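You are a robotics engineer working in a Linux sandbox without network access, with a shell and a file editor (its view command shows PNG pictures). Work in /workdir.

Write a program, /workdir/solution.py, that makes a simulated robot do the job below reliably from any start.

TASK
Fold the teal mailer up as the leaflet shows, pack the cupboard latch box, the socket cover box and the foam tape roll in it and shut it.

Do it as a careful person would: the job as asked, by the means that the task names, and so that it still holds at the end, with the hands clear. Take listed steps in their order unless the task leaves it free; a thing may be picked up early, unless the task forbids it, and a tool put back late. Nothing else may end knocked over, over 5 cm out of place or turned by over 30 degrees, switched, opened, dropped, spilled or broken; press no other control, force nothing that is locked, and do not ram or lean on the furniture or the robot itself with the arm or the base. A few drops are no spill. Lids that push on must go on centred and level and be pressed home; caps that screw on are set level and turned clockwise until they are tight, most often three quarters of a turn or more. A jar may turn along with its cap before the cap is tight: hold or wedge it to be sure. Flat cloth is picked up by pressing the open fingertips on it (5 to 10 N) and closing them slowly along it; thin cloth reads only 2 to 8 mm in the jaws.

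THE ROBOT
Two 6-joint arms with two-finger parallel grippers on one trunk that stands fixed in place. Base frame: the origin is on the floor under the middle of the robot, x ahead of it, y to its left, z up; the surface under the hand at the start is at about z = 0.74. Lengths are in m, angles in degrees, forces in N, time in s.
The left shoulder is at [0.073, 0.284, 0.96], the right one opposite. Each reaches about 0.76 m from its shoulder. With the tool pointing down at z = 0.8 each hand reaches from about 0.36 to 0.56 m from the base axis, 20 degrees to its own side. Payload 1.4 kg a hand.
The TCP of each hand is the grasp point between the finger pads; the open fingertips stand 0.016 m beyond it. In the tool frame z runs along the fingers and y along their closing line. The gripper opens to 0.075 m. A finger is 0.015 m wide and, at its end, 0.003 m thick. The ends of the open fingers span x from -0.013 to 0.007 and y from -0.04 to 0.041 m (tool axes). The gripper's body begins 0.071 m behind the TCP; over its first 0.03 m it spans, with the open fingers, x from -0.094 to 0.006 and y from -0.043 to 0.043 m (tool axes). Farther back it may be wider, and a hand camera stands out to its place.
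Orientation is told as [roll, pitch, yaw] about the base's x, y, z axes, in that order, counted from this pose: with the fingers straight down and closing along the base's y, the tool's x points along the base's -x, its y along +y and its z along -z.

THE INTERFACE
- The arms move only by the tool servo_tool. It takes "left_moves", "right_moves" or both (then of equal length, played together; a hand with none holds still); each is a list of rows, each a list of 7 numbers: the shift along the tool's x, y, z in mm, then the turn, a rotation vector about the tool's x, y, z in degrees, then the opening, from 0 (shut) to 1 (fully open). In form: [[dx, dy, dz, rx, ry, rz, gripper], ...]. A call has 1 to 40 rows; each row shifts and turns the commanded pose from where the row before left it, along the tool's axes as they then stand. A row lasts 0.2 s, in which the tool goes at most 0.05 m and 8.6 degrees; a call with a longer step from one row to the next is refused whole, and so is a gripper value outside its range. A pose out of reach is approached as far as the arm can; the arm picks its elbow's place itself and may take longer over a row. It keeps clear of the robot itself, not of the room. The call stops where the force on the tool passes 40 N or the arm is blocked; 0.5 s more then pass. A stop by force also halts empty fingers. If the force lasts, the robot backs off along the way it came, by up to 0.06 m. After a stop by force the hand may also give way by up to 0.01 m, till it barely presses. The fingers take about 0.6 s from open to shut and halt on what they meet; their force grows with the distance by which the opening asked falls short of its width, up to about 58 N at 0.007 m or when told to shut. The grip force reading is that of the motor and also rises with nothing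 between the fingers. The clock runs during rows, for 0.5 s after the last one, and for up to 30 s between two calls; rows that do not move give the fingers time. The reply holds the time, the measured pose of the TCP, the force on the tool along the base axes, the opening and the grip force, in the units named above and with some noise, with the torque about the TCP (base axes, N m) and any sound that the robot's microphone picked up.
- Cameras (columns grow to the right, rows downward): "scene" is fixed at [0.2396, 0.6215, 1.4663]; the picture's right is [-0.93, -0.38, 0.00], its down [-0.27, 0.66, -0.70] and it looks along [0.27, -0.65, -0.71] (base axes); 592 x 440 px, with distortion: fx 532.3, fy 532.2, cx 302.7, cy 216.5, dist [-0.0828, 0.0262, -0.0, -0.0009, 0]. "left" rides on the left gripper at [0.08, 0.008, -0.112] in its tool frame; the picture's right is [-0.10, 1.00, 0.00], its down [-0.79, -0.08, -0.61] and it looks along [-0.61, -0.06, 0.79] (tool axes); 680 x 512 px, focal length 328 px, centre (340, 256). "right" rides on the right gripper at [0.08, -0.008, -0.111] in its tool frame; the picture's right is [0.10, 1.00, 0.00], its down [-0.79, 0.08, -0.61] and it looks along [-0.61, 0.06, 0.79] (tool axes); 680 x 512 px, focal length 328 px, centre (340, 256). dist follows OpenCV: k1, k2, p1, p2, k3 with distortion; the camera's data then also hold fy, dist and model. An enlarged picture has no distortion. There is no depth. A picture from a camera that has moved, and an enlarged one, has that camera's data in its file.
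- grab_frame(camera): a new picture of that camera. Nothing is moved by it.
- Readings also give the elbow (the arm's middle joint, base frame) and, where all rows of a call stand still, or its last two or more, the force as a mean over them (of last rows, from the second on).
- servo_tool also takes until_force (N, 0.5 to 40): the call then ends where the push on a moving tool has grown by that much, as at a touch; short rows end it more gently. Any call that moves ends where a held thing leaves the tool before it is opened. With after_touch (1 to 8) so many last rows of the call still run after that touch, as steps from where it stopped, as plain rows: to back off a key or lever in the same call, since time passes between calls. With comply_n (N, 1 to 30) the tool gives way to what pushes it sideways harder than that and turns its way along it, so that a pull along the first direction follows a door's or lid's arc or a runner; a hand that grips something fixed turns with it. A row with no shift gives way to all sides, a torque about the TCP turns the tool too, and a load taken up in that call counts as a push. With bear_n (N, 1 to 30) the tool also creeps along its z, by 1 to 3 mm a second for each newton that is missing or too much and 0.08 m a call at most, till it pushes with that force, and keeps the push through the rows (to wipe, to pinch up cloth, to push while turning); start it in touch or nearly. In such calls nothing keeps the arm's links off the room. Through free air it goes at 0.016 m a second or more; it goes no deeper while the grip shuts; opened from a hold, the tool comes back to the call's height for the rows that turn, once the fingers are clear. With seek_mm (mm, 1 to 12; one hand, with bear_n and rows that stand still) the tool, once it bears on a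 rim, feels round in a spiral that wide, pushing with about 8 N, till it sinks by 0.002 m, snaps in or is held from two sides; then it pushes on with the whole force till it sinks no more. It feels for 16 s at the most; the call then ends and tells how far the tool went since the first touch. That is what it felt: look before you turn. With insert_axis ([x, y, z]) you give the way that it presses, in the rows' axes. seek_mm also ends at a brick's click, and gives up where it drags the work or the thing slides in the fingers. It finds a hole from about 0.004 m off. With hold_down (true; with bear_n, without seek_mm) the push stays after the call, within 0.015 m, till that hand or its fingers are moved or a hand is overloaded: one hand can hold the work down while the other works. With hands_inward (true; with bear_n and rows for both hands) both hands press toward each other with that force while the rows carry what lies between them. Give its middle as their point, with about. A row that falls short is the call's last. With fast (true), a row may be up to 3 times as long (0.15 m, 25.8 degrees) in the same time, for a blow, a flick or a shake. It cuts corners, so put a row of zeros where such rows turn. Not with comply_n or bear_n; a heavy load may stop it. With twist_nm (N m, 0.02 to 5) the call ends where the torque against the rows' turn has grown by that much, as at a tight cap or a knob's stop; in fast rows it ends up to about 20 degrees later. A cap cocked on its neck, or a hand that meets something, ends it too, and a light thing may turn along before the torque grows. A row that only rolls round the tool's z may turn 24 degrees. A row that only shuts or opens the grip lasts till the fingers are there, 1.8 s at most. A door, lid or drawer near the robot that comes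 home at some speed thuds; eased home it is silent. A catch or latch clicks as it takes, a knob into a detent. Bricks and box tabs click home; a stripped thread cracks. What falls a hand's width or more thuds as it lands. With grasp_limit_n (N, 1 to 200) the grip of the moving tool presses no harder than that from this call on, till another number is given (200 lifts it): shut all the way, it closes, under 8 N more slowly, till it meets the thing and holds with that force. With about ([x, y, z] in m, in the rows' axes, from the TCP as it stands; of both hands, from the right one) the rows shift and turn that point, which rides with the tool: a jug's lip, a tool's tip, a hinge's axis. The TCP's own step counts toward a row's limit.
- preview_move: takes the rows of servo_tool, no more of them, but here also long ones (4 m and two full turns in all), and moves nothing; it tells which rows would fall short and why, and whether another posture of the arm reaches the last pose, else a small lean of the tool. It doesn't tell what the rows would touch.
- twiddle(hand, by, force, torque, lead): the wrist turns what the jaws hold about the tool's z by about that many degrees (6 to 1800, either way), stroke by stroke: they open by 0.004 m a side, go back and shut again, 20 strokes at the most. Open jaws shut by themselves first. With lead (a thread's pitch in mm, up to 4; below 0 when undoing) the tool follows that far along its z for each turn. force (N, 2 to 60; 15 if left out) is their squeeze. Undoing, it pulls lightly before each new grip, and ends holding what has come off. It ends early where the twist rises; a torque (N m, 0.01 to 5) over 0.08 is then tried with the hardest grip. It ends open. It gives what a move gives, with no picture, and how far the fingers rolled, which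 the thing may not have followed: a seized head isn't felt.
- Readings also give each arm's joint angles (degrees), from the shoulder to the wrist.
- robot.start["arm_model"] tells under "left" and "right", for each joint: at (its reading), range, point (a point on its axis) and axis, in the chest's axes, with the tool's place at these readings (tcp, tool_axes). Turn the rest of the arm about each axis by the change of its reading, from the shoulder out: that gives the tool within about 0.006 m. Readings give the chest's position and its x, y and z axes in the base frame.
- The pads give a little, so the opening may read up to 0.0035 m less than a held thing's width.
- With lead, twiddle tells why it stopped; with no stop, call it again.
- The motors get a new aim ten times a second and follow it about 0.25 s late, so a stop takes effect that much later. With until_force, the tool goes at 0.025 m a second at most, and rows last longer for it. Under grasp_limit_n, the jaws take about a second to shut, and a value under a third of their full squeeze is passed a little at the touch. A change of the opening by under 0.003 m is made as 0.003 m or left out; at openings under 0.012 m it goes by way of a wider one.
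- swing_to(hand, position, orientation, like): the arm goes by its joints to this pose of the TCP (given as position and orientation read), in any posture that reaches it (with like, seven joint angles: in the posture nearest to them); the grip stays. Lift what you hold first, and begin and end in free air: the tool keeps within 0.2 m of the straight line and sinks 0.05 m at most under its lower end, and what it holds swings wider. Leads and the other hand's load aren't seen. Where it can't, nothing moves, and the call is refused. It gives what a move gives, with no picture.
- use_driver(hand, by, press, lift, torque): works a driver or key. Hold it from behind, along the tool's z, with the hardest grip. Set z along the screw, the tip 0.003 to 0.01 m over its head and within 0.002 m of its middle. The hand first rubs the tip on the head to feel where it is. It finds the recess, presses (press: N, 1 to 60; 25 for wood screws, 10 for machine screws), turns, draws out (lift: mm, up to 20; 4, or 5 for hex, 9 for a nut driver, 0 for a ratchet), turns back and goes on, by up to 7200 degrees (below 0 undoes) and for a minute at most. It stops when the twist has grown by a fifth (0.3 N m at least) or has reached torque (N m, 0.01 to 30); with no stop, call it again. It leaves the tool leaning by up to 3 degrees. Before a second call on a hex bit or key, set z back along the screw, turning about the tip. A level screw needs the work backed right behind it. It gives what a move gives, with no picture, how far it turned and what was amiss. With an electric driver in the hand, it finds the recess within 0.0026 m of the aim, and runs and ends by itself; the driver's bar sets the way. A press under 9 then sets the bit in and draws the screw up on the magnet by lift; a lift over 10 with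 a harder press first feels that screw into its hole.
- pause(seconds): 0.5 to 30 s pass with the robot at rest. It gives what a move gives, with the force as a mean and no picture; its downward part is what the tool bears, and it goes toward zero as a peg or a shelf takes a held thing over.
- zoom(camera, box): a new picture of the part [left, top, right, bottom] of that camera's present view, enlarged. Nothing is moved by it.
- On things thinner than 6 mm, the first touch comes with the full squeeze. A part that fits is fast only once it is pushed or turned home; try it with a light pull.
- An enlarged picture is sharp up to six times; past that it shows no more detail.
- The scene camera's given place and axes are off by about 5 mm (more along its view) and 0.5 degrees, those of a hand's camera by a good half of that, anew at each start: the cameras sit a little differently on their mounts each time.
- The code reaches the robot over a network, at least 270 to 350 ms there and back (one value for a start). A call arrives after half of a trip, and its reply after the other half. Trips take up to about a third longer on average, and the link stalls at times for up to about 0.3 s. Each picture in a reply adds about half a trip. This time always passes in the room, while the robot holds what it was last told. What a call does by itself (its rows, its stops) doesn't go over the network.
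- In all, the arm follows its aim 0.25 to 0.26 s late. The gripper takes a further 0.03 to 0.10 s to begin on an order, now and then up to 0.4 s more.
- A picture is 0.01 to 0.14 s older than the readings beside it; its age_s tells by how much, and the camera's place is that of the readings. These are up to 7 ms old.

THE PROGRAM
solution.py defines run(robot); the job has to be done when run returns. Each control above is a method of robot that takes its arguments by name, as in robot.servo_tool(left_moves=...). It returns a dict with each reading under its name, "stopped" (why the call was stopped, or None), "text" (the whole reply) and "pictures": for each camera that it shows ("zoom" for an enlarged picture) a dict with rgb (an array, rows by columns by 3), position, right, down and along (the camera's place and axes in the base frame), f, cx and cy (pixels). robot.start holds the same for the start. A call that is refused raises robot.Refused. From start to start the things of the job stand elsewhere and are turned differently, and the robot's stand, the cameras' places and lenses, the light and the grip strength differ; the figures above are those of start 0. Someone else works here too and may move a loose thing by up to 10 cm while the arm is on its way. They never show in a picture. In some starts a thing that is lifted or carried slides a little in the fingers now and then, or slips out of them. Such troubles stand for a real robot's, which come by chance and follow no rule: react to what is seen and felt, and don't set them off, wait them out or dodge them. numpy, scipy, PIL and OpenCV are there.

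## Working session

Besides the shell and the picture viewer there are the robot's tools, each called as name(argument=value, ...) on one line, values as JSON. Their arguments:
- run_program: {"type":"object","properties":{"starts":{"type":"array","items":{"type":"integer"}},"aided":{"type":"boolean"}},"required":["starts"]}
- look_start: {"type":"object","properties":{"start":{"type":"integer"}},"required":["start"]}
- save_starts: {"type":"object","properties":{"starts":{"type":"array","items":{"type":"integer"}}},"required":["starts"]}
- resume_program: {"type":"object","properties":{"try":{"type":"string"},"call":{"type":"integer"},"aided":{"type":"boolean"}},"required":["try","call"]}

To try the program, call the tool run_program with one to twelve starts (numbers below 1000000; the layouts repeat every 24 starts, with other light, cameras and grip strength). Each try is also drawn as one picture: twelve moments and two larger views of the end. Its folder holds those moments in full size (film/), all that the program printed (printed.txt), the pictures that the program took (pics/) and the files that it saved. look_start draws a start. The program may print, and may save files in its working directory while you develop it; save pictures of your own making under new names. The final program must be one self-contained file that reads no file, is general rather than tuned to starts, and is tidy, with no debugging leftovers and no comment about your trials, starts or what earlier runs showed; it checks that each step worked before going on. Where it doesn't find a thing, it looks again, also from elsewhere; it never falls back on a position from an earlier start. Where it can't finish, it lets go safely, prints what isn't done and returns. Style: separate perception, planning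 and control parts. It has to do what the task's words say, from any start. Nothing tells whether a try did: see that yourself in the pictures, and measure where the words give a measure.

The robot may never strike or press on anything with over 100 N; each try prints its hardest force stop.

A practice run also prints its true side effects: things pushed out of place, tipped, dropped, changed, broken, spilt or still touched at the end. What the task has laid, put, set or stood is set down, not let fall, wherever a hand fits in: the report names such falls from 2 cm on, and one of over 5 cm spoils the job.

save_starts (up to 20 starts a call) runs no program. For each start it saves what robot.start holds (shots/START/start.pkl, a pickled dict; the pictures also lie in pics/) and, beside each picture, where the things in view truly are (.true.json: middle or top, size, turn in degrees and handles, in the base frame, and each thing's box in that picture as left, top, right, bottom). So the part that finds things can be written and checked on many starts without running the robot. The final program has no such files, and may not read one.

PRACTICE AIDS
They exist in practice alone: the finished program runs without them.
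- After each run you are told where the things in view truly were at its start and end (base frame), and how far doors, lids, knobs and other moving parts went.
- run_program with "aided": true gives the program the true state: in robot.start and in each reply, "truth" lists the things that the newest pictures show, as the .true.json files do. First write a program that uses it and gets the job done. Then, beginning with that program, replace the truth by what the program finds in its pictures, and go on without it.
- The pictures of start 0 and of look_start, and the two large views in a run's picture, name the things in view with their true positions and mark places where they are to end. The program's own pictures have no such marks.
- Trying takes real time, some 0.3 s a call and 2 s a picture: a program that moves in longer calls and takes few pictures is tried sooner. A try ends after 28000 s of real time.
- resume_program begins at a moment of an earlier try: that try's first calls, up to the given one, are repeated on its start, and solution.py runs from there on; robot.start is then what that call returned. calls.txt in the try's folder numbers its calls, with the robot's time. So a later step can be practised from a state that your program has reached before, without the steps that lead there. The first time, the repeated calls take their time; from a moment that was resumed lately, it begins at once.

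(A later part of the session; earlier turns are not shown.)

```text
truly, at the end (base frame, m): teal mailer middle [0.412, -0.004, 0.741], turned -93.0 degrees; socket cover box middle [0.408, -0.001, 0.769], turned 90.0 degrees; foam tape roll middle [0.412, 0.0, 0.786], turned 36.0 degrees; teal mailer right wall top middle [0.407, -0.094, 0.815], turned to 88.5 degrees (shut 90.0, open 0.0); teal mailer left wall top middle [0.416, 0.087, 0.815], turned to 89.2 degrees (shut 90.0, open 0.0); teal mailer right outer wall middle [0.407, -0.097, 0.778], turned to 89.6 degrees (shut 90.0, open 0.0); teal mailer left front ear middle [0.386, 0.088, 0.777], turned to 90.0 degrees (shut 90.0, open 0.0); teal mailer right inner wall middle [0.407, -0.09, 0.779], turned to 91.0 degrees (shut 90.0, open 0.0); teal mailer right lid wing middle [0.409, -0.081, 0.788], turned to 99.0 degrees (shut 90.0, open 0.0); teal mailer left outer wall middle [0.417, 0.09, 0.778], turned to 89.7 degrees (shut 90.0, open 0.0); teal mailer right back ear middle [0.436, -0.095, 0.776], turned to 89.5 degrees (shut 90.0, open 0.0); teal mailer left lid wing middle [0.417, 0.074, 0.787], turned to 98.2 degrees (shut 90.0, open 0.0); teal mailer lid middle [0.412, -0.004, 0.814], turned to 89.4 degrees (shut 90.0, open 0.0); teal mailer tuck flap middle [0.36, -0.001, 0.781], turned to 90.2 degrees (shut 90.0, open 0.0); teal mailer front wall middle [0.357, -0.001, 0.778], turned to 89.5 degrees (shut 90.0, open 0.0); teal mailer back wall middle [0.465, -0.006, 0.778], turned to 90.8 degrees (shut 90.0, open 0.0)
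truly, parts that move: teal mailer right inner wall turns from 90 (shut) to 0 (open) degrees: 0 at the start, -0.1 to 110.1 on the way, 91 at the end; teal mailer right front ear turns from 90 (shut) to 0 (open) degrees: -0 at the start, -18.9 to 164.7 on the way, 89.5 at the end; teal mailer right wall top turns from 90 (shut) to 0 (open) degrees: 0 at the start, -0.1 to 90.3 on the way, 88.5 at the end; teal mailer right back ear turns from 90 (shut) to 0 (open) degrees: 0 at the start, -19.4 to 160.4 on the way, 89.5 at the end; teal mailer right outer wall turns from 90 (shut) to 0 (open) degrees: -0 at the start, -0 to 90.3 on the way, 89.6 at the end; teal mailer right lid wing turns from 90 (shut) to 0 (open) degrees: 0 at the start, 0 to 166.7 on the way, 99 at the end; teal mailer front wall turns from 90 (shut) to 0 (open) degrees: 0 at the start, 0 to 145 on the way, 89.5 at the end; teal mailer back wall turns from 90 (shut) to 0 (open) degrees: -0 at the start, -0 to 145 on the way, 90.8 at the end
1105 TROUBLE 673 the cupboard latch box cannot be located
1137 TROUBLE 689 the mailer is not to be made out
1146 TROUBLE 691 a pose is out of the right arm's reach
1152 TROUBLE 697 the mailer is not to be made out
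1171 TROUBLE 708 the mailer is not to be made out
1587 DONE

start 9: the program ran to its end; ended at 987 s after 635 calls; force stops 1, the hardest at 40 N; side effects: none; picture: runs/067_start9/film.png
truly, at the start (base frame, m): teal mailer middle [0.438, -0.071, 0.741], turned -89.0 degrees; cupboard latch box middle [0.394, 0.411, 0.749], turned 21.0 degrees; teal mailer inside top [0.442, -0.071, 0.743], turned -89.0 degrees; socket cover box middle [0.618, -0.295, 0.748], turned -68.0 degrees; foam tape roll middle [0.293, -0.255, 0.748], turned -163.0 degrees; teal mailer right front ear middle [0.351, -0.186, 0.741], turned to -0.0 degrees (shut 90.0, open 0.0); teal mailer right outer wall middle [0.44, -0.201, 0.741], turned to -0.0 degrees (shut 90.0, open 0.0); teal mailer front wall middle [0.347, -0.073, 0.741], turned to -0.0 degrees (shut 90.0, open 0.0); teal mailer right wall top middle [0.441, -0.241, 0.741], turned to 0.0 degrees (shut 90.0, open 0.0); teal mailer left front ear middle [0.346, 0.041, 0.741], turned to -0.0 degrees (shut 90.0, open 0.0); teal mailer right inner wall middle [0.442, -0.28, 0.741], turned to 0.0 degrees (shut 90.0, open 0.0); teal mailer right back ear middle [0.529, -0.183, 0.741], turned to 0.0 degrees (shut 90.0, open 0.0); teal mailer left outer wall middle [0.435, 0.059, 0.741], turned to -0.0 degrees (shut 90.0, open 0.0); teal mailer back wall middle [0.528, -0.069, 0.741], turned to -0.0 degrees (shut 90.0, open 0.0); teal mailer left wall top middle [0.434, 0.099, 0.741], turned to 0.0 degrees (shut 90.0, open 0.0); teal mailer left inner wall middle [0.434, 0.138, 0.741], turned to 0.0 degrees (shut 90.0, open 0.0)
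truly, at the end (base frame, m): teal mailer middle [0.417, 0.004, 0.741], turned -90.0 degrees; cupboard latch box middle [0.39, 0.483, 0.749], turned 1.0 degrees; teal mailer inside top [0.421, 0.004, 0.743], turned -90.0 degrees; socket cover box middle [0.387, -0.487, 0.748], turned -180.0 degrees; foam tape roll middle [0.505, -0.488, 0.748], turned -163.0 degrees; teal mailer left inner wall middle [0.416, 0.213, 0.742], turned to -0.0 degrees (shut 90.0, open 0.0); teal mailer right inner wall middle [0.417, -0.205, 0.742], turned to -0.0 degrees (shut 90.0, open 0.0); teal mailer left wall top middle [0.416, 0.174, 0.742], turned to -0.0 degrees (shut 90.0, open 0.0); teal mailer right wall top middle [0.417, -0.166, 0.742], turned to -0.1 degrees (shut 90.0, open 0.0); teal mailer left front ear middle [0.373, 0.09, 0.783], turned to 99.4 degrees (shut 90.0, open 0.0); teal mailer left outer wall middle [0.416, 0.134, 0.742], turned to 0.0 degrees (shut 90.0, open 0.0); teal mailer left lid wing middle [0.518, 0.113, 0.857], turned to -0.0 degrees (shut 90.0, open 0.0); teal mailer right front ear middle [0.373, -0.083, 0.783], turned to 96.8 degrees (shut 90.0, open 0.0); teal mailer right outer wall middle [0.417, -0.126, 0.742], turned to 0.1 degrees (shut 90.0, open 0.0); teal mailer right lid wing middle [0.518, -0.105, 0.857], turned to 0.3 degrees (shut 90.0, open 0.0); teal mailer left back ear middle [0.464, 0.093, 0.784], turned to 93.2 degrees (shut 90.0, open 0.0)
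truly, parts that move: teal mailer right front ear turns from 90 (shut) to 0 (open) degrees: -0 at the start, -12.4 to 162.7 on the way, 96.8 at the end; teal mailer right outer wall turns from 90 (shut) to 0 (open) degrees: -0 at the start, -0 to 0.2 on the way, 0.1 at the end; teal mailer front wall turns from 90 (shut) to 0 (open) degrees: -0 at the start, -0 to 142.5 on the way, 69.9 at the end; teal mailer right wall top turns from 90 (shut) to 0 (open) degrees: 0 at the start, -0.1 to 0 on the way, -0.1 at the end; teal mailer left front ear turns from 90 (shut) to 0 (open) degrees: -0 at the start, -12.4 to 166.6 on the way, 99.4 at the end; teal mailer right inner wall turns from 90 (shut) to 0 (open) degrees: 0 at the start, 0 to 0.1 on the way, -0 at the end; teal mailer right back ear turns from 90 (shut) to 0 (open) degrees: 0 at the start, -10.5 to 158.9 on the way, 94.5 at the end; teal mailer left outer wall turns from 90 (shut) to 0 (open) degrees: -0 at the start, -0 to 0.3 on the way, 0 at the end
269 TROUBLE 181 a move was stopped: stopped in row 23 (right hand): the force on the tool passed its limit at 40 N (the readings are from after the stop); the commanded pose is now the measured one
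726 TROUBLE 436 a pose is out of the left arm's reach
752 TROUBLE 456 a pose is out of the left arm's reach
770 TROUBLE 470 a pose is out of the left arm's reach
789 TROUBLE 484 a pose is out of the left arm's reach
808 TROUBLE 498 a pose is out of the left arm's reach
827 TROUBLE 512 a pose is out of the left arm's reach
845 TROUBLE 526 a pose is out of the left arm's reach
852 TROUBLE 533 could not lock the left side wall
866 TROUBLE 543 a pose is out of the left arm's reach
884 TROUBLE 557 a pose is out of the left arm's reach
903 TROUBLE 571 a pose is out of the left arm's reach
921 TROUBLE 585 a pose is out of the left arm's reach
940 TROUBLE 599 a pose is out of the left arm's reach
960 TROUBLE 614 a pose is out of the left arm's reach
978 TROUBLE 628 a pose is out of the left arm's reach
986 TROUBLE 635 could not lock the left side wall
986 FAILED in 9

start 10: the program ran to its end; ended at 1340 s after 839 calls; force stops 1, the hardest at 40 N; side effects: none; picture: runs/067_start10/film.png
truly, at the start (base frame, m): teal mailer middle [0.379, -0.05, 0.741], turned -86.0 degrees; cupboard latch box middle [0.507, 0.376, 0.749], turned -176.0 degrees; teal mailer inside top [0.382, -0.049, 0.743], turned -86.0 degrees; socket cover box middle [0.301, -0.363, 0.748], turned 26.0 degrees; foam tape roll middle [0.462, -0.394, 0.748], turned 134.0 degrees; teal mailer left front ear middle [0.281, 0.057, 0.741], turned to -0.0 degrees (shut 90.0, open 0.0); teal mailer right inner wall middle [0.394, -0.258, 0.741], turned to 0.0 degrees (shut 90.0, open 0.0); teal mailer right wall top middle [0.391, -0.219, 0.741], turned to 0.0 degrees (shut 90.0, open 0.0); teal mailer front wall middle [0.289, -0.056, 0.741], turned to -0.0 degrees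 (shut 90.0, open 0.0); teal mailer right outer wall middle [0.388, -0.179, 0.741], turned to -0.0 degrees (shut 90.0, open 0.0); teal mailer left outer wall middle [0.369, 0.08, 0.741], turned to -0.0 degrees (shut 90.0, open 0.0); teal mailer right front ear middle [0.298, -0.17, 0.741], turned to -0.0 degrees (shut 90.0, open 0.0); teal mailer left wall top middle [0.366, 0.12, 0.741], turned to 0.0 degrees (shut 90.0, open 0.0); teal mailer left inner wall middle [0.363, 0.159, 0.741], turned to 0.0 degrees (shut 90.0, open 0.0); teal mailer right back ear middle [0.476, -0.157, 0.741], turned to 0.0 degrees (shut 90.0, open 0.0); teal mailer left back ear middle [0.459, 0.071, 0.741], turned to 0.0 degrees (shut 90.0, open 0.0)
truly, at the end (base frame, m): teal mailer middle [0.411, 0.001, 0.741], turned -88.0 degrees; cupboard latch box middle [0.414, -0.02, 0.752], turned 89.0 degrees; teal mailer inside top [0.415, 0.001, 0.743], turned -88.0 degrees; socket cover box middle [0.503, -0.472, 0.748], turned 0.0 degrees; foam tape roll middle [0.383, -0.488, 0.748], turned 133.0 degrees; teal mailer left lid wing middle [0.454, 0.111, 0.866], turned to 0.3 degrees (shut 90.0, open 0.0); teal mailer left wall top middle [0.409, 0.091, 0.815], turned to 87.8 degrees (shut 90.0, open 0.0); teal mailer left outer wall middle [0.409, 0.095, 0.778], turned to 89.6 degrees (shut 90.0, open 0.0); teal mailer tuck flap middle [0.443, 0.002, 0.95], turned to -1.2 degrees (shut 90.0, open 0.0); teal mailer right lid wing middle [0.46, -0.107, 0.866], turned to -0.9 degrees (shut 90.0, open 0.0); teal mailer lid middle [0.457, 0.002, 0.866], turned to 10.5 degrees (shut 90.0, open 0.0); teal mailer front wall middle [0.357, 0.0, 0.778], turned to 89.9 degrees (shut 90.0,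 open 0.0); teal mailer back wall middle [0.466, 0.003, 0.778], turned to 89.4 degrees (shut 90.0, open 0.0); teal mailer right wall top middle [0.414, -0.089, 0.814], turned to 94.1 degrees (shut 90.0, open 0.0); teal mailer right outer wall middle [0.414, -0.092, 0.778], turned to 89.6 degrees (shut 90.0, open 0.0); teal mailer right inner wall middle [0.414, -0.085, 0.778], turned to 85.4 degrees (shut 90.0, open 0.0)
truly, parts that move: teal mailer left front ear turns from 90 (shut) to 0 (open) degrees: -0 at the start, -14.1 to 165.4 on the way, 89.5 at the end; teal mailer right inner wall turns from 90 (shut) to 0 (open) degrees: 0 at the start, 0 to 110.9 on the way, 85.4 at the end; teal mailer right wall top turns from 90 (shut) to 0 (open) degrees: 0 at the start, 0 to 94.6 on the way, 94.1 at the end; teal mailer front wall turns from 90 (shut) to 0 (open) degrees: -0 at the start, -0 to 143.3 on the way, 89.9 at the end; teal mailer right outer wall turns from 90 (shut) to 0 (open) degrees: -0 at the start, -0 to 90.3 on the way, 89.6 at the end; teal mailer left outer wall turns from 90 (shut) to 0 (open) degrees: -0 at the start, -0 to 90.1 on the way, 89.6 at the end; teal mailer right front ear turns from 90 (shut) to 0 (open) degrees: -0 at the start, -14.1 to 163.9 on the way, 89.5 at the end; teal mailer left wall top turns from 90 (shut) to 0 (open) degrees: 0 at the start, -0.2 to 90.1 on the way, 87.8 at the end
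756 TROUBLE 452 a move was stopped: stopped in row 1 (right hand): the force on the tool passed its limit at 40 N (the readings are from after the stop); the commanded pose is now the measured one
1053 TROUBLE 644 the cupboard latch box is not in the fingers
1091 TROUBLE 665 the mailer is not to be made out
1216 TROUBLE 740 the mailer is not to be made out
1251 TROUBLE 769 the socket cover box is out of reach
1270 TROUBLE 784 a move fell short
1318 TROUBLE 824 the socket cover box is out of reach
1340 TROUBLE 839 a move fell short
1340 FAILED in 11

start 12: the program ran to its end; ended at 1234 s after 750 calls; force stops 1, the hardest at 40 N; side effects: kit latches on the floor; picture: runs/067_start12/film.png
truly, at the start (base frame, m): teal mailer middle [0.43, -0.122, 0.741], turned -81.0 degrees; cupboard latch box middle [0.514, 0.366, 0.749], turned -165.0 degrees; teal mailer inside top [0.434, -0.121, 0.743], turned -81.0 degrees; socket cover box middle [0.459, -0.463, 0.748], turned 156.0 degrees; foam tape roll middle [0.6, -0.406, 0.748], turned 82.0 degrees; teal mailer right front ear middle [0.36, -0.248, 0.741], turned to -0.0 degrees (shut 90.0, open 0.0); teal mailer front wall middle [0.341, -0.136, 0.741], turned to -0.0 degrees (shut 90.0, open 0.0); teal mailer left front ear middle [0.323, -0.023, 0.741], turned to -0.0 degrees (shut 90.0, open 0.0); teal mailer right outer wall middle [0.451, -0.25, 0.741], turned to -0.0 degrees (shut 90.0, open 0.0); teal mailer right wall top middle [0.457, -0.289, 0.741], turned to 0.0 degrees (shut 90.0, open 0.0); teal mailer left wall top middle [0.402, 0.046, 0.741], turned to 0.0 degrees (shut 90.0, open 0.0); teal mailer left outer wall middle [0.409, 0.007, 0.741], turned to -0.0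 degrees (shut 90.0, open 0.0); teal mailer left inner wall middle [0.396, 0.085, 0.741], turned to 0.0 degrees (shut 90.0, open 0.0); teal mailer right inner wall middle [0.464, -0.328, 0.741], turned to 0.0 degrees (shut 90.0, open 0.0); teal mailer right back ear middle [0.536, -0.22, 0.741], turned to 0.0 degrees (shut 90.0, open 0.0); teal mailer left back ear middle [0.499, 0.005, 0.741], turned to 0.0 degrees (shut 90.0, open 0.0)
truly, at the end (base frame, m): teal mailer middle [0.38, 0.408, 0.741], turned -41.0 degrees; socket cover box middle [0.459, -0.463, 0.748], turned 156.0 degrees; foam tape roll middle [0.383, -0.548, 0.748], turned 80.0 degrees; teal mailer right front ear middle [0.428, 0.326, 0.777], turned to 89.5 degrees (shut 90.0, open 0.0); teal mailer right wall top middle [0.448, 0.349, 0.814], turned to 90.6 degrees (shut 90.0, open 0.0); teal mailer right outer wall middle [0.45, 0.347, 0.778], turned to 89.6 degrees (shut 90.0, open 0.0); teal mailer front wall middle [0.344, 0.367, 0.778], turned to 89.4 degrees (shut 90.0, open 0.0); teal mailer right lid wing middle [0.495, 0.374, 0.866], turned to -0.7 degrees (shut 90.0, open 0.0); teal mailer tuck flap middle [0.406, 0.438, 0.951], turned to -1.0 degrees (shut 90.0, open 0.0); teal mailer lid middle [0.412, 0.445, 0.867], turned to 7.7 degrees (shut 90.0, open 0.0); teal mailer back wall middle [0.416, 0.449, 0.778], turned to 89.0 degrees (shut 90.0, open 0.0); teal mailer left wall top middle [0.312, 0.468, 0.815], turned to 88.7 degrees (shut 90.0, open 0.0); teal mailer left inner wall middle [0.315, 0.465, 0.779], turned to 90.8 degrees (shut 90.0, open 0.0); teal mailer left outer wall middle [0.309, 0.47, 0.778], turned to 89.6 degrees (shut 90.0, open 0.0); teal mailer left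 lid wing middle [0.33, 0.517, 0.866], turned to 0.4 degrees (shut 90.0, open 0.0)
truly, parts that move: teal mailer right front ear turns from 90 (shut) to 0 (open) degrees: -0 at the start, -21.2 to 164.5 on the way, 89.5 at the end; teal mailer front wall turns from 90 (shut) to 0 (open) degrees: -0 at the start, -0 to 145.9 on the way, 89.4 at the end; teal mailer left front ear turns from 90 (shut) to 0 (open) degrees: -0 at the start, -21.2 to 166.5 on the way, 89.5 at the end; teal mailer right outer wall turns from 90 (shut) to 0 (open) degrees: -0 at the start, -1.6 to 90.3 on the way, 89.6 at the end; teal mailer right wall top turns from 90 (shut) to 0 (open) degrees: 0 at the start, -0.1 to 91.2 on the way, 90.6 at the end; teal mailer left wall top turns from 90 (shut) to 0 (open) degrees: 0 at the start, 0 to 89.8 on the way, 88.7 at the end; teal mailer left outer wall turns from 90 (shut) to 0 (open) degrees: -0 at the start, -0 to 90.4 on the way, 89.6 at the end; teal mailer left inner wall turns from 90 (shut) to 0 (open) degrees: 0 at the start, 0 to 110.3 on the way, 90.8 at the end
223 TROUBLE 156 a move was stopped: stopped in row 16 (right hand): the force on the tool passed its limit at 40 N (the readings are from after the stop); the commanded pose is now the measured one
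1197 TROUBLE 732 the cupboard latch box is not to be seen
1234 TROUBLE 750 the mailer is not to be made out
1234 FAILED in 11 Traceback (most recent call last):
  File "solution.py", line 2644, in steps
    job.attempt(step); checkpoint(job, STEP + 1)
    ~~~~~~~~~~~^^^^^^
  File "solution.py", line 2507, in attempt
    step()
    ~~~~^^
  File "solution.py", line 2089, in pack
    if self.is_inside(item, level):
       ~~~~~~~~~~~~~~^^^^^^^^^^^^^
  File "solution.py", line 2069, in is_inside
    hand, before = self.hand_for(item), item.place
                   ~~~~~~~~~~~~~^^^^^^
  File "solution.py", line 1945, in hand_for
    return "left" if item.place[1, 3] > 0 else "right"
                     ~~~~~~~~~~^^^^^^
TypeError: 'NoneType' object is not subscriptable

start 17: the program ran to its end; ended at 1565 s after 1022 calls; force stops 12, the hardest at 40 N; side effects: none; picture: runs/067_start17/film.png
truly, at the start (base frame, m): teal mailer middle [0.455, -0.011, 0.741], turned 125.0 degrees; cupboard latch box middle [0.441, 0.298, 0.749], turned -16.0 degrees; teal mailer inside top [0.452, -0.013, 0.743], turned 125.0 degrees; socket cover box middle [0.23, -0.325, 0.748], turned -100.0 degrees; foam tape roll middle [0.525, -0.406, 0.748], turned 116.0 degrees; teal mailer left lid wing middle [0.37, -0.202, 0.741], turned to 0.0 degrees (shut 90.0, open 0.0); teal mailer right wall top middle [0.358, 0.129, 0.741], turned to 0.0 degrees (shut 90.0, open 0.0); teal mailer right outer wall middle [0.381, 0.096, 0.741], turned to -0.0 degrees (shut 90.0, open 0.0); teal mailer right inner wall middle [0.336, 0.161, 0.741], turned to 0.0 degrees (shut 90.0, open 0.0); teal mailer right back ear middle [0.317, 0.032, 0.741], turned to 0.0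 degrees (shut 90.0, open 0.0); teal mailer left back ear middle [0.447, -0.155, 0.741], turned to 0.0 degrees (shut 90.0, open 0.0); teal mailer lid middle [0.308, -0.113, 0.741], turned to -0.0 degrees (shut 90.0, open 0.0); teal mailer tuck flap middle [0.238, -0.162, 0.741], turned to -0.0 degrees (shut 90.0, open 0.0); teal mailer right front ear middle [0.463, 0.134, 0.741], turned to -0.0 degrees (shut 90.0, open 0.0); teal mailer right lid wing middle [0.246, -0.023, 0.741], turned to 0.0 degrees (shut 90.0, open 0.0); teal mailer back wall middle [0.381, -0.062, 0.741], turned to -0.0 degrees (shut 90.0, open 0.0)
truly, at the end (base frame, m): teal mailer middle [0.412, -0.048, 0.741], turned -89.0 degrees; cupboard latch box middle [0.388, 0.486, 0.749], turned 2.0 degrees; teal mailer inside top [0.416, -0.048, 0.743], turned -89.0 degrees; socket cover box middle [0.268, -0.489, 0.748], turned 179.0 degrees; foam tape roll middle [0.387, -0.487, 0.748], turned 116.0 degrees; teal mailer right inner wall middle [0.416, -0.257, 0.742], turned to -0.0 degrees (shut 90.0, open 0.0); teal mailer right lid wing middle [0.482, -0.156, 0.865], turned to 0.0 degrees (shut 90.0, open 0.0); teal mailer right wall top middle [0.415, -0.218, 0.742], turned to 0.0 degrees (shut 90.0, open 0.0); teal mailer right front ear middle [0.381, -0.137, 0.778], turned to 94.6 degrees (shut 90.0, open 0.0); teal mailer right outer wall middle [0.414, -0.178, 0.742], turned to 0.0 degrees (shut 90.0, open 0.0); teal mailer right back ear middle [0.449, -0.137, 0.78], turned to 91.4 degrees (shut 90.0, open 0.0); teal mailer left wall top middle [0.409, 0.092, 0.802], turned to 6.1 degrees (shut 90.0, open 0.0); teal mailer left inner wall middle [0.41, 0.066, 0.828], turned to 82.0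 degrees (shut 90.0, open 0.0); teal mailer left lid wing middle [0.478, 0.062, 0.865], turned to -1.2 degrees (shut 90.0, open 0.0); teal mailer left outer wall middle [0.41, 0.068, 0.77], turned to 51.7 degrees (shut 90.0, open 0.0); teal mailer tuck flap middle [0.486, -0.047, 0.951], turned to -0.3 degrees (shut 90.0, open 0.0)
truly, parts that move: teal mailer left lid wing turns from 90 (shut) to 0 (open) degrees: 0 at the start, -1.4 to 1.4 on the way, -1.2 at the end; teal mailer right wall top turns from 90 (shut) to 0 (open) degrees: 0 at the start, -0.2 to 0.1 on the way, 0 at the end; teal mailer right outer wall turns from 90 (shut) to 0 (open) degrees: -0 at the start, -0 to 0.6 on the way, 0 at the end; teal mailer right inner wall turns from 90 (shut) to 0 (open) degrees: 0 at the start, -0.2 to 0.1 on the way, -0 at the end; teal mailer right back ear turns from 90 (shut) to 0 (open) degrees: 0 at the start, -14.4 to 159.2 on the way, 91.4 at the end; teal mailer left back ear turns from 90 (shut) to 0 (open) degrees: 0 at the start, -14.4 to 165.2 on the way, 90.6 at the end; teal mailer lid turns from 90 (shut) to 0 (open) degrees: -0 at the start, -0 to 26.1 on the way, 4 at the end; teal mailer tuck flap turns from 90 (shut) to 0 (open) degrees: -0 at the start, -1.1 to 9.4 on the way, -0.3 at the end
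e
895 TROUBLE 588 a move was stopped: stopped in row 11 (right hand): the force on the tool passed its limit at 40 N (the readings are from after the stop); the commanded pose is now the measured one
897 TROUBLE 590 a move was stopped: stopped in row 1 (left hand): the force on the tool passed its limit at 40 N (the readings are from after the stop); the commanded pose is now the measured one
899 TROUBLE 592 a move was stopped: stopped in row 3 (left hand): the held thing left the tool; the commanded pose is now the measured one
960 TROUBLE 630 a move was stopped: stopped in row 18 (right hand): the force on the tool passed its limit at 40 N (the readings are from after the stop); the commanded pose is now the measured one
1027 TROUBLE 675 a move was stopped: stopped in row 16 (right hand): the force on the tool passed its limit at 40 N (the readings are from after the stop); the commanded pose is now the measured one
1053 TROUBLE 694 could not lock the left side wall
1058 TROUBLE 697 a pose is out of the left arm's reach
1114 TROUBLE 730 a move was stopped: stopped in row 15 (right hand): the force on the tool passed its limit at 40 N (the readings are from after the stop); the commanded pose is now the measured one
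1191 TROUBLE 778 a move was stopped: stopped in row 16 (right hand): the force on the tool passed its limit at 40 N (the readings are from after the stop); the commanded pose is now the measured one
1259 TROUBLE 822 a move was stopped: stopped in row 15 (left hand): the force on the tool passed its limit at 40 N (the readings are from after the stop); the commanded pose is now the measured one
1335 TROUBLE 869 a move was stopped: stopped in row 18 (left hand): the force on the tool passed its limit at 40 N (the readings are from after the stop); the commanded pose is now the measured one
1404 TROUBLE 914 a move was stopped: stopped in row 15 (right hand): the force on the tool passed its limit at 40 N (the readings are from after the stop); the commanded pose is now the measured one
1480 TROUBLE 961 a move was stopped: stopped in row 14 (right hand): the force on the tool passed its limit at 40 N (the readings are from after the stop); the commanded pose is now the measured one
1548 TROUBLE 1006 a move was stopped: stopped in row 15 (right hand): the force on the tool passed its limit at 40 N (the readings are from after the stop); the commanded pose is now the measured one
1563 TROUBLE 1022 could not lock the left side wall
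1563 FAILED in 9

start 22: the program ran to its end; ended at 1810 s after 1094 calls; force stops 7, the hardest at 40 N; side effects: none; picture: runs/067_start22/film.png
truly, at the start (base frame, m): teal mailer middle [0.428, -0.055, 0.741], turned -47.0 degrees; cupboard latch box middle [0.392, 0.286, 0.749], turned 95.0 degrees; teal mailer inside top [0.43, -0.052, 0.743], turned -47.0 degrees; socket cover box middle [0.444, -0.342, 0.748], turned -27.0 degrees; foam tape roll middle [0.332, -0.235, 0.748], turned 61.0 degrees; teal mailer left wall top middle [0.311, 0.068, 0.741], turned to 0.0 degrees (shut 90.0, open 0.0); teal mailer left inner wall middle [0.284, 0.097, 0.741], turned to 0.0 degrees (shut 90.0, open 0.0); teal mailer left outer wall middle [0.338, 0.039, 0.741], turned to -0.0 degrees (shut 90.0, open 0.0); teal mailer left front ear middle [0.284, -0.033, 0.741], turned to -0.0 degrees (shut 90.0, open 0.0); teal mailer left back ear middle [0.414, 0.089, 0.741], turned to 0.0 degrees (shut 90.0, open 0.0); teal mailer front wall middle [0.362, -0.117, 0.741], turned to 0.0 degrees (shut 90.0, open 0.0); teal mailer right front ear middle [0.441, -0.199, 0.741], turned to -0.0 degrees (shut 90.0, open 0.0); teal mailer back wall middle [0.493, 0.008, 0.741], turned to -0.0 degrees (shut 90.0, open 0.0); teal mailer left lid wing middle [0.482, 0.147, 0.741], turned to 0.0 degrees (shut 90.0, open 0.0); teal mailer right outer wall middle [0.517, -0.149, 0.741], turned to -0.0 degrees (shut 90.0, open 0.0); teal mailer lid middle [0.558, 0.069, 0.741], turned to -0.0 degrees (shut 90.0, open 0.0)
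truly, at the end (base frame, m): teal mailer middle [0.413, 0.046, 0.741], turned -92.0 degrees; cupboard latch box middle [0.39, 0.485, 0.749], turned 1.0 degrees; teal mailer inside top [0.417, 0.046, 0.743], turned -92.0 degrees; socket cover box middle [0.389, -0.487, 0.748], turned 0.0 degrees; foam tape roll middle [0.27, -0.492, 0.748], turned 60.0 degrees; teal mailer right inner wall middle [0.408, -0.1, 0.839], turned to 36.6 degrees (shut 90.0, open 0.0); teal mailer right lid wing middle [0.46, -0.065, 0.866], turned to 0.4 degrees (shut 90.0, open 0.0); teal mailer right front ear middle [0.38, -0.04, 0.777], turned to 96.8 degrees (shut 90.0, open 0.0); teal mailer right wall top middle [0.408, -0.096, 0.8], turned to 0.1 degrees (shut 90.0, open 0.0); teal mailer lid middle [0.464, 0.044, 0.867], turned to 8.7 degrees (shut 90.0, open 0.0); teal mailer right outer wall middle [0.409, -0.071, 0.77], turned to 50.4 degrees (shut 90.0, open 0.0); teal mailer tuck flap middle [0.454, 0.045, 0.951], turned to -0.3 degrees (shut 90.0, open 0.0); teal mailer right back ear middle [0.441, -0.042, 0.777], turned to 95.6 degrees (shut 90.0, open 0.0); teal mailer front wall middle [0.359, 0.048, 0.778], turned to 89.3 degrees (shut 90.0, open 0.0); teal mailer back wall middle [0.468, 0.044, 0.778], turned to 87.9 degrees (shut 90.0, open 0.0); teal mailer left wall top middle [0.416, 0.136, 0.814], turned to 90.7 degrees (shut 90.0, open 0.0)
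truly, parts that move: teal mailer left wall top turns from 90 (shut) to 0 (open) degrees: 0 at the start, -0.1 to 93.6 on the way, 90.7 at the end; teal mailer left inner wall turns from 90 (shut) to 0 (open) degrees: 0 at the start, 0 to 110.5 on the way, 88.7 at the end; teal mailer left outer wall turns from 90 (shut) to 0 (open) degrees: -0 at the start, -0 to 90.4 on the way, 89.6 at the end; teal mailer left front ear turns from 90 (shut) to 0 (open) degrees: -0 at the start, -15.6 to 165.5 on the way, 89.6 at the end; teal mailer left back ear turns from 90 (shut) to 0 (open) degrees: 0 at the start, -12.4 to 164.3 on the way, 89.5 at the end; teal mailer front wall turns from 90 (shut) to 0 (open) degrees: 0 at the start, 0 to 143.9 on the way, 89.3 at the end; teal mailer right front ear turns from 90 (shut) to 0 (open) degrees: -0 at the start, -2.9 to 163.6 on the way, 96.8 at the end; teal mailer back wall turns from 90 (shut) to 0 (open) degrees: -0 at the start, -0 to 142.2 on the way, 87.9 at the end
885 TROUBLE 545 a move was stopped: stopped in row 1 (right hand): the held thing left the tool; the commanded pose is now the measured one
940 TROUBLE 586 a move was stopped: stopped in row 11 (left hand): the force on the tool passed its limit at 40 N (the readings are from after the stop); the commanded pose is now the measured one
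1011 TROUBLE 631 a move was stopped: stopped in row 12 (right hand): the force on the tool passed its limit at 40 N (the readings are from after the stop); the commanded pose is now the measured one
1090 TROUBLE 678 a move was stopped: stopped in row 1 (left hand): the force on the tool passed its limit at 40 N (the readings are from after the stop); the commanded pose is now the measured one
1118 TROUBLE 697 could not lock the right side wall
1210 TROUBLE 758 a move was stopped: stopped in row 11 (right hand): the held thing left the tool; the commanded pose is now the measured one
1307 TROUBLE 813 a move fell short
1410 TROUBLE 876 a move was stopped: stopped in row 9 (right hand): the held thing left the tool; the commanded pose is now the measured one
1488 TROUBLE 921 a move was stopped: stopped in row 19 (left hand): the force on the tool passed its limit at 40 N (the readings are from after the stop); the commanded pose is now the measured one
1536 TROUBLE 946 the mailer is not to be made out
1582 TROUBLE 972 a move was stopped: stopped in row 14 (left hand): the force on the tool passed its limit at 40 N (the readings are from after the stop); the commanded pose is now the measured one
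1638 TROUBLE 997 the mailer is not to be made out
1684 TROUBLE 1023 a move was stopped: stopped in row 20 (left hand): the force on the tool passed its limit at 40 N (the readings are from after the stop); the commanded pose is now the measured one
1733 TROUBLE 1048 the mailer is not to be made out
1778 TROUBLE 1074 a move was stopped: stopped in row 14 (left hand): the force on the tool passed its limit at 40 N (the readings are from after the stop); the commanded pose is now the measured one
1810 TROUBLE 1093 could not lock the right side wall
1810 FAILED in 10

start 1: the program ran to its end; ended at 1602 s after 976 calls; force stops 11, the hardest at 40 N; side effects: none; picture: runs/067_start1/film.png
truly, at the start (base frame, m): teal mailer middle [0.464, 0.078, 0.741], turned 119.0 degrees; cupboard latch box middle [0.461, 0.419, 0.749], turned -154.0 degrees; teal mailer inside top [0.46, 0.076, 0.743], turned 119.0 degrees; socket cover box middle [0.499, -0.407, 0.748], turned -177.0 degrees; foam tape roll middle [0.606, -0.219, 0.748], turned -149.0 degrees; teal mailer right back ear middle [0.33, 0.134, 0.741], turned to 0.0 degrees (shut 90.0, open 0.0); teal mailer right lid wing middle [0.255, 0.085, 0.741], turned to 0.0 degrees (shut 90.0, open 0.0); teal mailer left lid wing middle [0.362, -0.105, 0.741], turned to 0.0 degrees (shut 90.0, open 0.0); teal mailer right outer wall middle [0.4, 0.191, 0.741], turned to -0.0 degrees (shut 90.0, open 0.0); teal mailer right wall top middle [0.38, 0.226, 0.741], turned to 0.0 degrees (shut 90.0, open 0.0); teal mailer right inner wall middle [0.361, 0.26, 0.741], turned to 0.0 degrees (shut 90.0, open 0.0); teal mailer back wall middle [0.385, 0.034, 0.741], turned to -0.0 degrees (shut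 90.0, open 0.0); teal mailer tuck flap middle [0.233, -0.052, 0.741], turned to -0.0 degrees (shut 90.0, open 0.0); teal mailer lid middle [0.308, -0.01, 0.741], turned to -0.0 degrees (shut 90.0, open 0.0); teal mailer left back ear middle [0.442, -0.065, 0.741], turned to 0.0 degrees (shut 90.0, open 0.0); teal mailer right front ear middle [0.485, 0.221, 0.741], turned to -0.0 degrees (shut 90.0, open 0.0)
truly, at the end (base frame, m): teal mailer middle [0.419, -0.038, 0.741], turned -91.0 degrees; cupboard latch box middle [0.382, 0.487, 0.749], turned 179.0 degrees; teal mailer inside top [0.423, -0.038, 0.743], turned -91.0 degrees; socket cover box middle [0.388, -0.482, 0.748], turned 179.0 degrees; foam tape roll middle [0.504, -0.483, 0.748], turned -149.0 degrees; teal mailer right inner wall middle [0.415, -0.247, 0.742], turned to -0.2 degrees (shut 90.0, open 0.0); teal mailer right lid wing middle [0.485, -0.149, 0.865], turned to 0.0 degrees (shut 90.0, open 0.0); teal mailer right wall top middle [0.416, -0.208, 0.742], turned to -0.2 degrees (shut 90.0, open 0.0); teal mailer right front ear middle [0.383, -0.126, 0.779], turned to 93.1 degrees (shut 90.0, open 0.0); teal mailer right outer wall middle [0.417, -0.168, 0.742], turned to 0.2 degrees (shut 90.0, open 0.0); teal mailer right back ear middle [0.452, -0.129, 0.779], turned to 89.3 degrees (shut 90.0, open 0.0); teal mailer left wall top middle [0.422, 0.102, 0.802], turned to 5.8 degrees (shut 90.0, open 0.0); teal mailer left inner wall middle [0.421, 0.077, 0.828], turned to 81.3 degrees (shut 90.0, open 0.0); teal mailer left lid wing middle [0.49, 0.069, 0.865], turned to -0.8 degrees (shut 90.0, open 0.0); teal mailer left outer wall middle [0.421, 0.078, 0.77], turned to 51.4 degrees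 (shut 90.0, open 0.0); teal mailer left front ear middle [0.386, 0.048, 0.779], turned to 99.5 degrees (shut 90.0, open 0.0)
truly, parts that move: teal mailer right back ear turns from 90 (shut) to 0 (open) degrees: 0 at the start, -12.7 to 155.9 on the way, 89.3 at the end; teal mailer right lid wing turns from 90 (shut) to 0 (open) degrees: 0 at the start, 0 to 0 on the way, 0 at the end; teal mailer left lid wing turns from 90 (shut) to 0 (open) degrees: 0 at the start, -2 to 1.5 on the way, -0.8 at the end; teal mailer right outer wall turns from 90 (shut) to 0 (open) degrees: -0 at the start, -0 to 0.5 on the way, 0.2 at the end; teal mailer right wall top turns from 90 (shut) to 0 (open) degrees: 0 at the start, -0.2 to 0 on the way, -0.2 at the end; teal mailer right inner wall turns from 90 (shut) to 0 (open) degrees: 0 at the start, -0.3 to 0 on the way, -0.2 at the end; teal mailer back wall turns from 90 (shut) to 0 (open) degrees: -0 at the start, -0 to 142.3 on the way, 82.6 at the end; teal mailer tuck flap turns from 90 (shut) to 0 (open) degrees: -0 at the start, -1.1 to 9.4 on the way, 0 at the end
: stopped in row 13 (left hand): the force on the tool passed its limit at 40 N (the readings are from after the stop); the commanded pose is now the measured one
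851 TROUBLE 514 a move was stopped: stopped in row 1 (left hand): the held thing left the tool; the commanded pose is now the measured one
935 TROUBLE 560 a move was stopped: stopped in row 18 (right hand): the force on the tool passed its limit at 40 N (the readings are from after the stop); the commanded pose is now the measured one
1014 TROUBLE 607 a move was stopped: stopped in row 16 (right hand): the force on the tool passed its limit at 40 N (the readings are from after the stop); the commanded pose is now the measured one
1057 TROUBLE 636 a move was stopped: stopped in row 15 (right hand): the force on the tool passed its limit at 40 N (the readings are from after the stop); the commanded pose is now the measured one
1085 TROUBLE 655 could not lock the left side wall
1090 TROUBLE 658 a pose is out of the left arm's reach
1149 TROUBLE 691 a move was stopped: stopped in row 15 (right hand): the force on the tool passed its limit at 40 N (the readings are from after the stop); the commanded pose is now the measured one
1228 TROUBLE 738 a move was stopped: stopped in row 15 (right hand): the force on the tool passed its limit at 40 N (the readings are from after the stop); the commanded pose is now the measured one
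1233 TROUBLE 742 a move fell short
1297 TROUBLE 780 a move was stopped: stopped in row 14 (right hand): the force on the tool passed its limit at 40 N (the readings are from after the stop); the commanded pose is now the measured one
1369 TROUBLE 825 a move was stopped: stopped in row 16 (right hand): the force on the tool passed its limit at 40 N (the readings are from after the stop); the commanded pose is now the measured one
1441 TROUBLE 870 a move was stopped: stopped in row 15 (right hand): the force on the tool passed its limit at 40 N (the readings are from after the stop); the commanded pose is now the measured one
1512 TROUBLE 915 a move was stopped: stopped in row 15 (left hand): the force on the tool passed its limit at 40 N (the readings are from after the stop); the commanded pose is now the measured one
1582 TROUBLE 960 a move was stopped: stopped in row 16 (right hand): the force on the tool passed its limit at 40 N (the readings are from after the stop); the commanded pose is now the measured one
1600 TROUBLE 976 could not lock the left side wall
1600 FAILED in 9

start 6: the program ran to its end; ended at 2867 s after 1937 calls; force stops 6, the hardest at 40 N; side effects: none; picture: runs/067_start6/film.png
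truly, at the start (base frame, m): teal mailer middle [0.367, -0.043, 0.741], turned -97.0 degrees; cupboard latch box middle [0.329, 0.315, 0.749], turned 162.0 degrees; teal mailer inside top [0.371, -0.043, 0.743], turned -97.0 degrees; socket cover box middle [0.368, -0.39, 0.748], turned -82.0 degrees; foam tape roll middle [0.534, -0.428, 0.748], turned 135.0 degrees; teal mailer left inner wall middle [0.392, 0.165, 0.741], turned to 0.0 degrees (shut 90.0, open 0.0); teal mailer left wall top middle [0.387, 0.126, 0.741], turned to 0.0 degrees (shut 90.0, open 0.0); teal mailer right inner wall middle [0.342, -0.25, 0.741], turned to 0.0 degrees (shut 90.0, open 0.0); teal mailer left front ear middle [0.292, 0.081, 0.741], turned to -0.0 degrees (shut 90.0, open 0.0); teal mailer left outer wall middle [0.382, 0.086, 0.741], turned to -0.0 degrees (shut 90.0, open 0.0); teal mailer right wall top middle [0.347, -0.212, 0.741], turned to 0.0 degrees (shut 90.0, open 0.0); teal mailer right outer wall middle [0.351, -0.172, 0.741], turned to -0.0 degrees (shut 90.0, open 0.0); teal mailer right front ear middle [0.265, -0.145, 0.741], turned to -0.0 degrees (shut 90.0, open 0.0); teal mailer left back ear middle [0.469, 0.06, 0.741], turned to 0.0 degrees (shut 90.0, open 0.0)
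truly, at the end (base frame, m): teal mailer middle [0.429, 0.006, 0.741], turned -83.0 degrees; cupboard latch box middle [0.388, 0.488, 0.749], turned 178.0 degrees; teal mailer inside top [0.433, 0.007, 0.743], turned -83.0 degrees; socket cover box middle [0.52, -0.473, 0.748], turned 30.0 degrees; foam tape roll middle [0.4, -0.498, 0.748], turned 135.0 degrees; teal mailer right inner wall middle [0.451, -0.181, 0.807], turned to 1.4 degrees (shut 90.0, open 0.0); teal mailer left lid wing middle [0.452, 0.119, 0.862], turned to -1.2 degrees (shut 90.0, open 0.0); teal mailer right wall top middle [0.448, -0.152, 0.78], turned to 10.9 degrees (shut 90.0, open 0.0); teal mailer left wall top middle [0.419, 0.096, 0.815], turned to 77.5 degrees (shut 90.0, open 0.0); teal mailer right lid wing middle [0.477, -0.098, 0.862], turned to 0.6 degrees (shut 90.0, open 0.0); teal mailer left front ear middle [0.388, 0.092, 0.778], turned to 89.5 degrees (shut 90.0, open 0.0); teal mailer left outer wall middle [0.418, 0.099, 0.778], turned to 89.7 degrees (shut 90.0, open 0.0); teal mailer right outer wall middle [0.444, -0.118, 0.76], turned to 30.0 degrees (shut 90.0, open 0.0); teal mailer left inner wall middle [0.419, 0.092, 0.78], turned to 101.8 degrees (shut 90.0, open 0.0); teal mailer right front ear middle [0.408, -0.085, 0.778], turned to 95.8 degrees (shut 90.0, open 0.0); teal mailer left back ear middle [0.449, 0.099, 0.777], turned to 89.5 degrees (shut 90.0, open 0.0)
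truly, parts that move: teal mailer left inner wall turns from 90 (shut) to 0 (open) degrees: 0 at the start, 0 to 110.5 on the way, 101.8 at the end; teal mailer left wall top turns from 90 (shut) to 0 (open) degrees: 0 at the start, 0 to 90.2 on the way, 77.5 at the end; teal mailer right inner wall turns from 90 (shut) to 0 (open) degrees: 0 at the start, -7 to 33.6 on the way, 1.4 at the end; teal mailer left front ear turns from 90 (shut) to 0 (open) degrees: -0 at the start, -10.7 to 166.6 on the way, 89.5 at the end; teal mailer left outer wall turns from 90 (shut) to 0 (open) degrees: -0 at the start, -0 to 90.4 on the way, 89.7 at the end; teal mailer right wall top turns from 90 (shut) to 0 (open) degrees: 0 at the start, -0.2 to 30.8 on the way, 10.9 at the end; teal mailer right outer wall turns from 90 (shut) to 0 (open) degrees: -0 at the start, -0.1 to 66.9 on the way, 30 at the end; teal mailer right front ear turns from 90 (shut) to 0 (open) degrees: -0 at the start, -10.7 to 163.8 on the way, 95.8 at the end
265 TROUBLE 183 a move was stopped: stopped in row 18 (right hand): the force on the tool passed its limit at 40 N (the readings are from after the stop); the commanded pose is now the measured one
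1038 TROUBLE 634 a move was stopped: stopped in row 19 (left hand): the force on the tool passed its limit at 40 N (the readings are from after the stop); the commanded pose is now the measured one
1120 TROUBLE 682 a move was stopped: stopped in row 20 (left hand): the force on the tool passed its limit at 40 N (the readings are from after the stop); the commanded pose is now the measured one
1165 TROUBLE 707 the mailer is not to be made out
1408 TROUBLE 899 the mailer is not to be made out
1680 TROUBLE 1095 the mailer is not to be made out
1754 TROUBLE 1134 a move was stopped: stopped in row 12 (left hand): the force on the tool passed its limit at 40 N (the readings are from after the stop); the commanded pose is now the measured one
1800 TROUBLE 1159 the mailer is not to be made out
1800 TROUBLE 1159 could not lock the right side wall
2059 TROUBLE 1360 the mailer is not to be made out
2308 TROUBLE 1553 a move was stopped: stopped in row 8 (left hand): the force on the tool passed its limit at 40 N (the readings are from after the stop); the commanded pose is now the measured one
2358 TROUBLE 1578 the mailer is not to be made out
2446 TROUBLE 1644 could not slide the mailer to its place
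2562 TROUBLE 1726 a move was stopped: stopped in row 13 (left hand): the arm was blocked (forearm on something outside); the commanded pose is now the measured one
2619 TROUBLE 1761 a move was stopped: stopped in row 23 (left hand): the force on the tool passed its limit at 40 N (the readings are from after the stop); the commanded pose is now the measured one
2748 TROUBLE 1850 could not slide the mailer to its place
2853 TROUBLE 1927 could not slide the mailer to its place
2865 TROUBLE 1937 could not lock the right side wall
2865 FAILED in 10

start 14: the program ran to its end; ended at 108 s after 91 calls; force stops 0; side effects: none; picture: runs/067_start14/film.png
truly, at the start (base frame, m): teal mailer middle [0.277, -0.155, 0.741], turned -106.0 degrees; cupboard latch box middle [0.423, 0.257, 0.749], turned 126.0 degrees; teal mailer inside top [0.281, -0.156, 0.743], turned -106.0 degrees; socket cover box middle [0.523, -0.365, 0.748], turned -102.0 degrees; foam tape roll middle [0.561, -0.473, 0.748], turned -120.0 degrees; teal mailer left front ear middle [0.223, -0.021, 0.741], turned to -0.0 degrees (shut 90.0, open 0.0); teal mailer left outer wall middle [0.313, -0.031, 0.741], turned to -0.0 degrees (shut 90.0, open 0.0); teal mailer left wall top middle [0.324, 0.008, 0.741], turned to 0.0 degrees (shut 90.0, open 0.0); teal mailer right back ear middle [0.33, -0.29, 0.741], turned to 0.0 degrees (shut 90.0, open 0.0); teal mailer left inner wall middle [0.335, 0.045, 0.741], turned to 0.0 degrees (shut 90.0, open 0.0); teal mailer right lid wing middle [0.418, -0.31, 0.741], turned to 0.0 degrees (shut 90.0, open 0.0); teal mailer right inner wall middle [0.218, -0.356, 0.741], turned to 0.0 degrees (shut 90.0, open 0.0); teal mailer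 right wall top middle [0.229, -0.318, 0.741], turned to 0.0 degrees (shut 90.0, open 0.0); teal mailer front wall middle [0.19, -0.13, 0.741], turned to -0.0 degrees (shut 90.0, open 0.0); teal mailer left back ear middle [0.394, -0.071, 0.741], turned to 0.0 degrees (shut 90.0, open 0.0); teal mailer right outer wall middle [0.24, -0.28, 0.741], turned to -0.0 degrees (shut 90.0, open 0.0)
truly, at the end (base frame, m): teal mailer middle [0.277, -0.155, 0.741], turned -106.0 degrees; cupboard latch box middle [0.423, 0.257, 0.749], turned 126.0 degrees; teal mailer inside top [0.281, -0.156, 0.743], turned -106.0 degrees; socket cover box middle [0.523, -0.365, 0.748], turned -102.0 degrees; foam tape roll middle [0.561, -0.473, 0.748], turned -120.0 degrees; teal mailer right outer wall middle [0.24, -0.28, 0.741], turned to -0.0 degrees (shut 90.0, open 0.0); teal mailer right back ear middle [0.33, -0.29, 0.741], turned to 0.0 degrees (shut 90.0, open 0.0); teal mailer right wall top middle [0.229, -0.318, 0.741], turned to 0.0 degrees (shut 90.0, open 0.0); teal mailer right front ear middle [0.159, -0.24, 0.741], turned to -0.0 degrees (shut 90.0, open 0.0); teal mailer right inner wall middle [0.218, -0.356, 0.741], turned to 0.0 degrees (shut 90.0, open 0.0); teal mailer back wall middle [0.364, -0.181, 0.741], turned to -0.0 degrees (shut 90.0, open 0.0); teal mailer front wall middle [0.19, -0.13, 0.741], turned to -0.0 degrees (shut 90.0, open 0.0); teal mailer right lid wing middle [0.418, -0.31, 0.741], turned to 0.0 degrees (shut 90.0, open 0.0); teal mailer lid middle [0.449, -0.206, 0.741], turned to -0.0 degrees (shut 90.0, open 0.0); teal mailer left back ear middle [0.394, -0.071, 0.741], turned to 0.0 degrees (shut 90.0, open 0.0); teal mailer left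 outer wall middle [0.313, -0.031, 0.741], turned to -0.0 degrees (shut 90.0, open 0.0)
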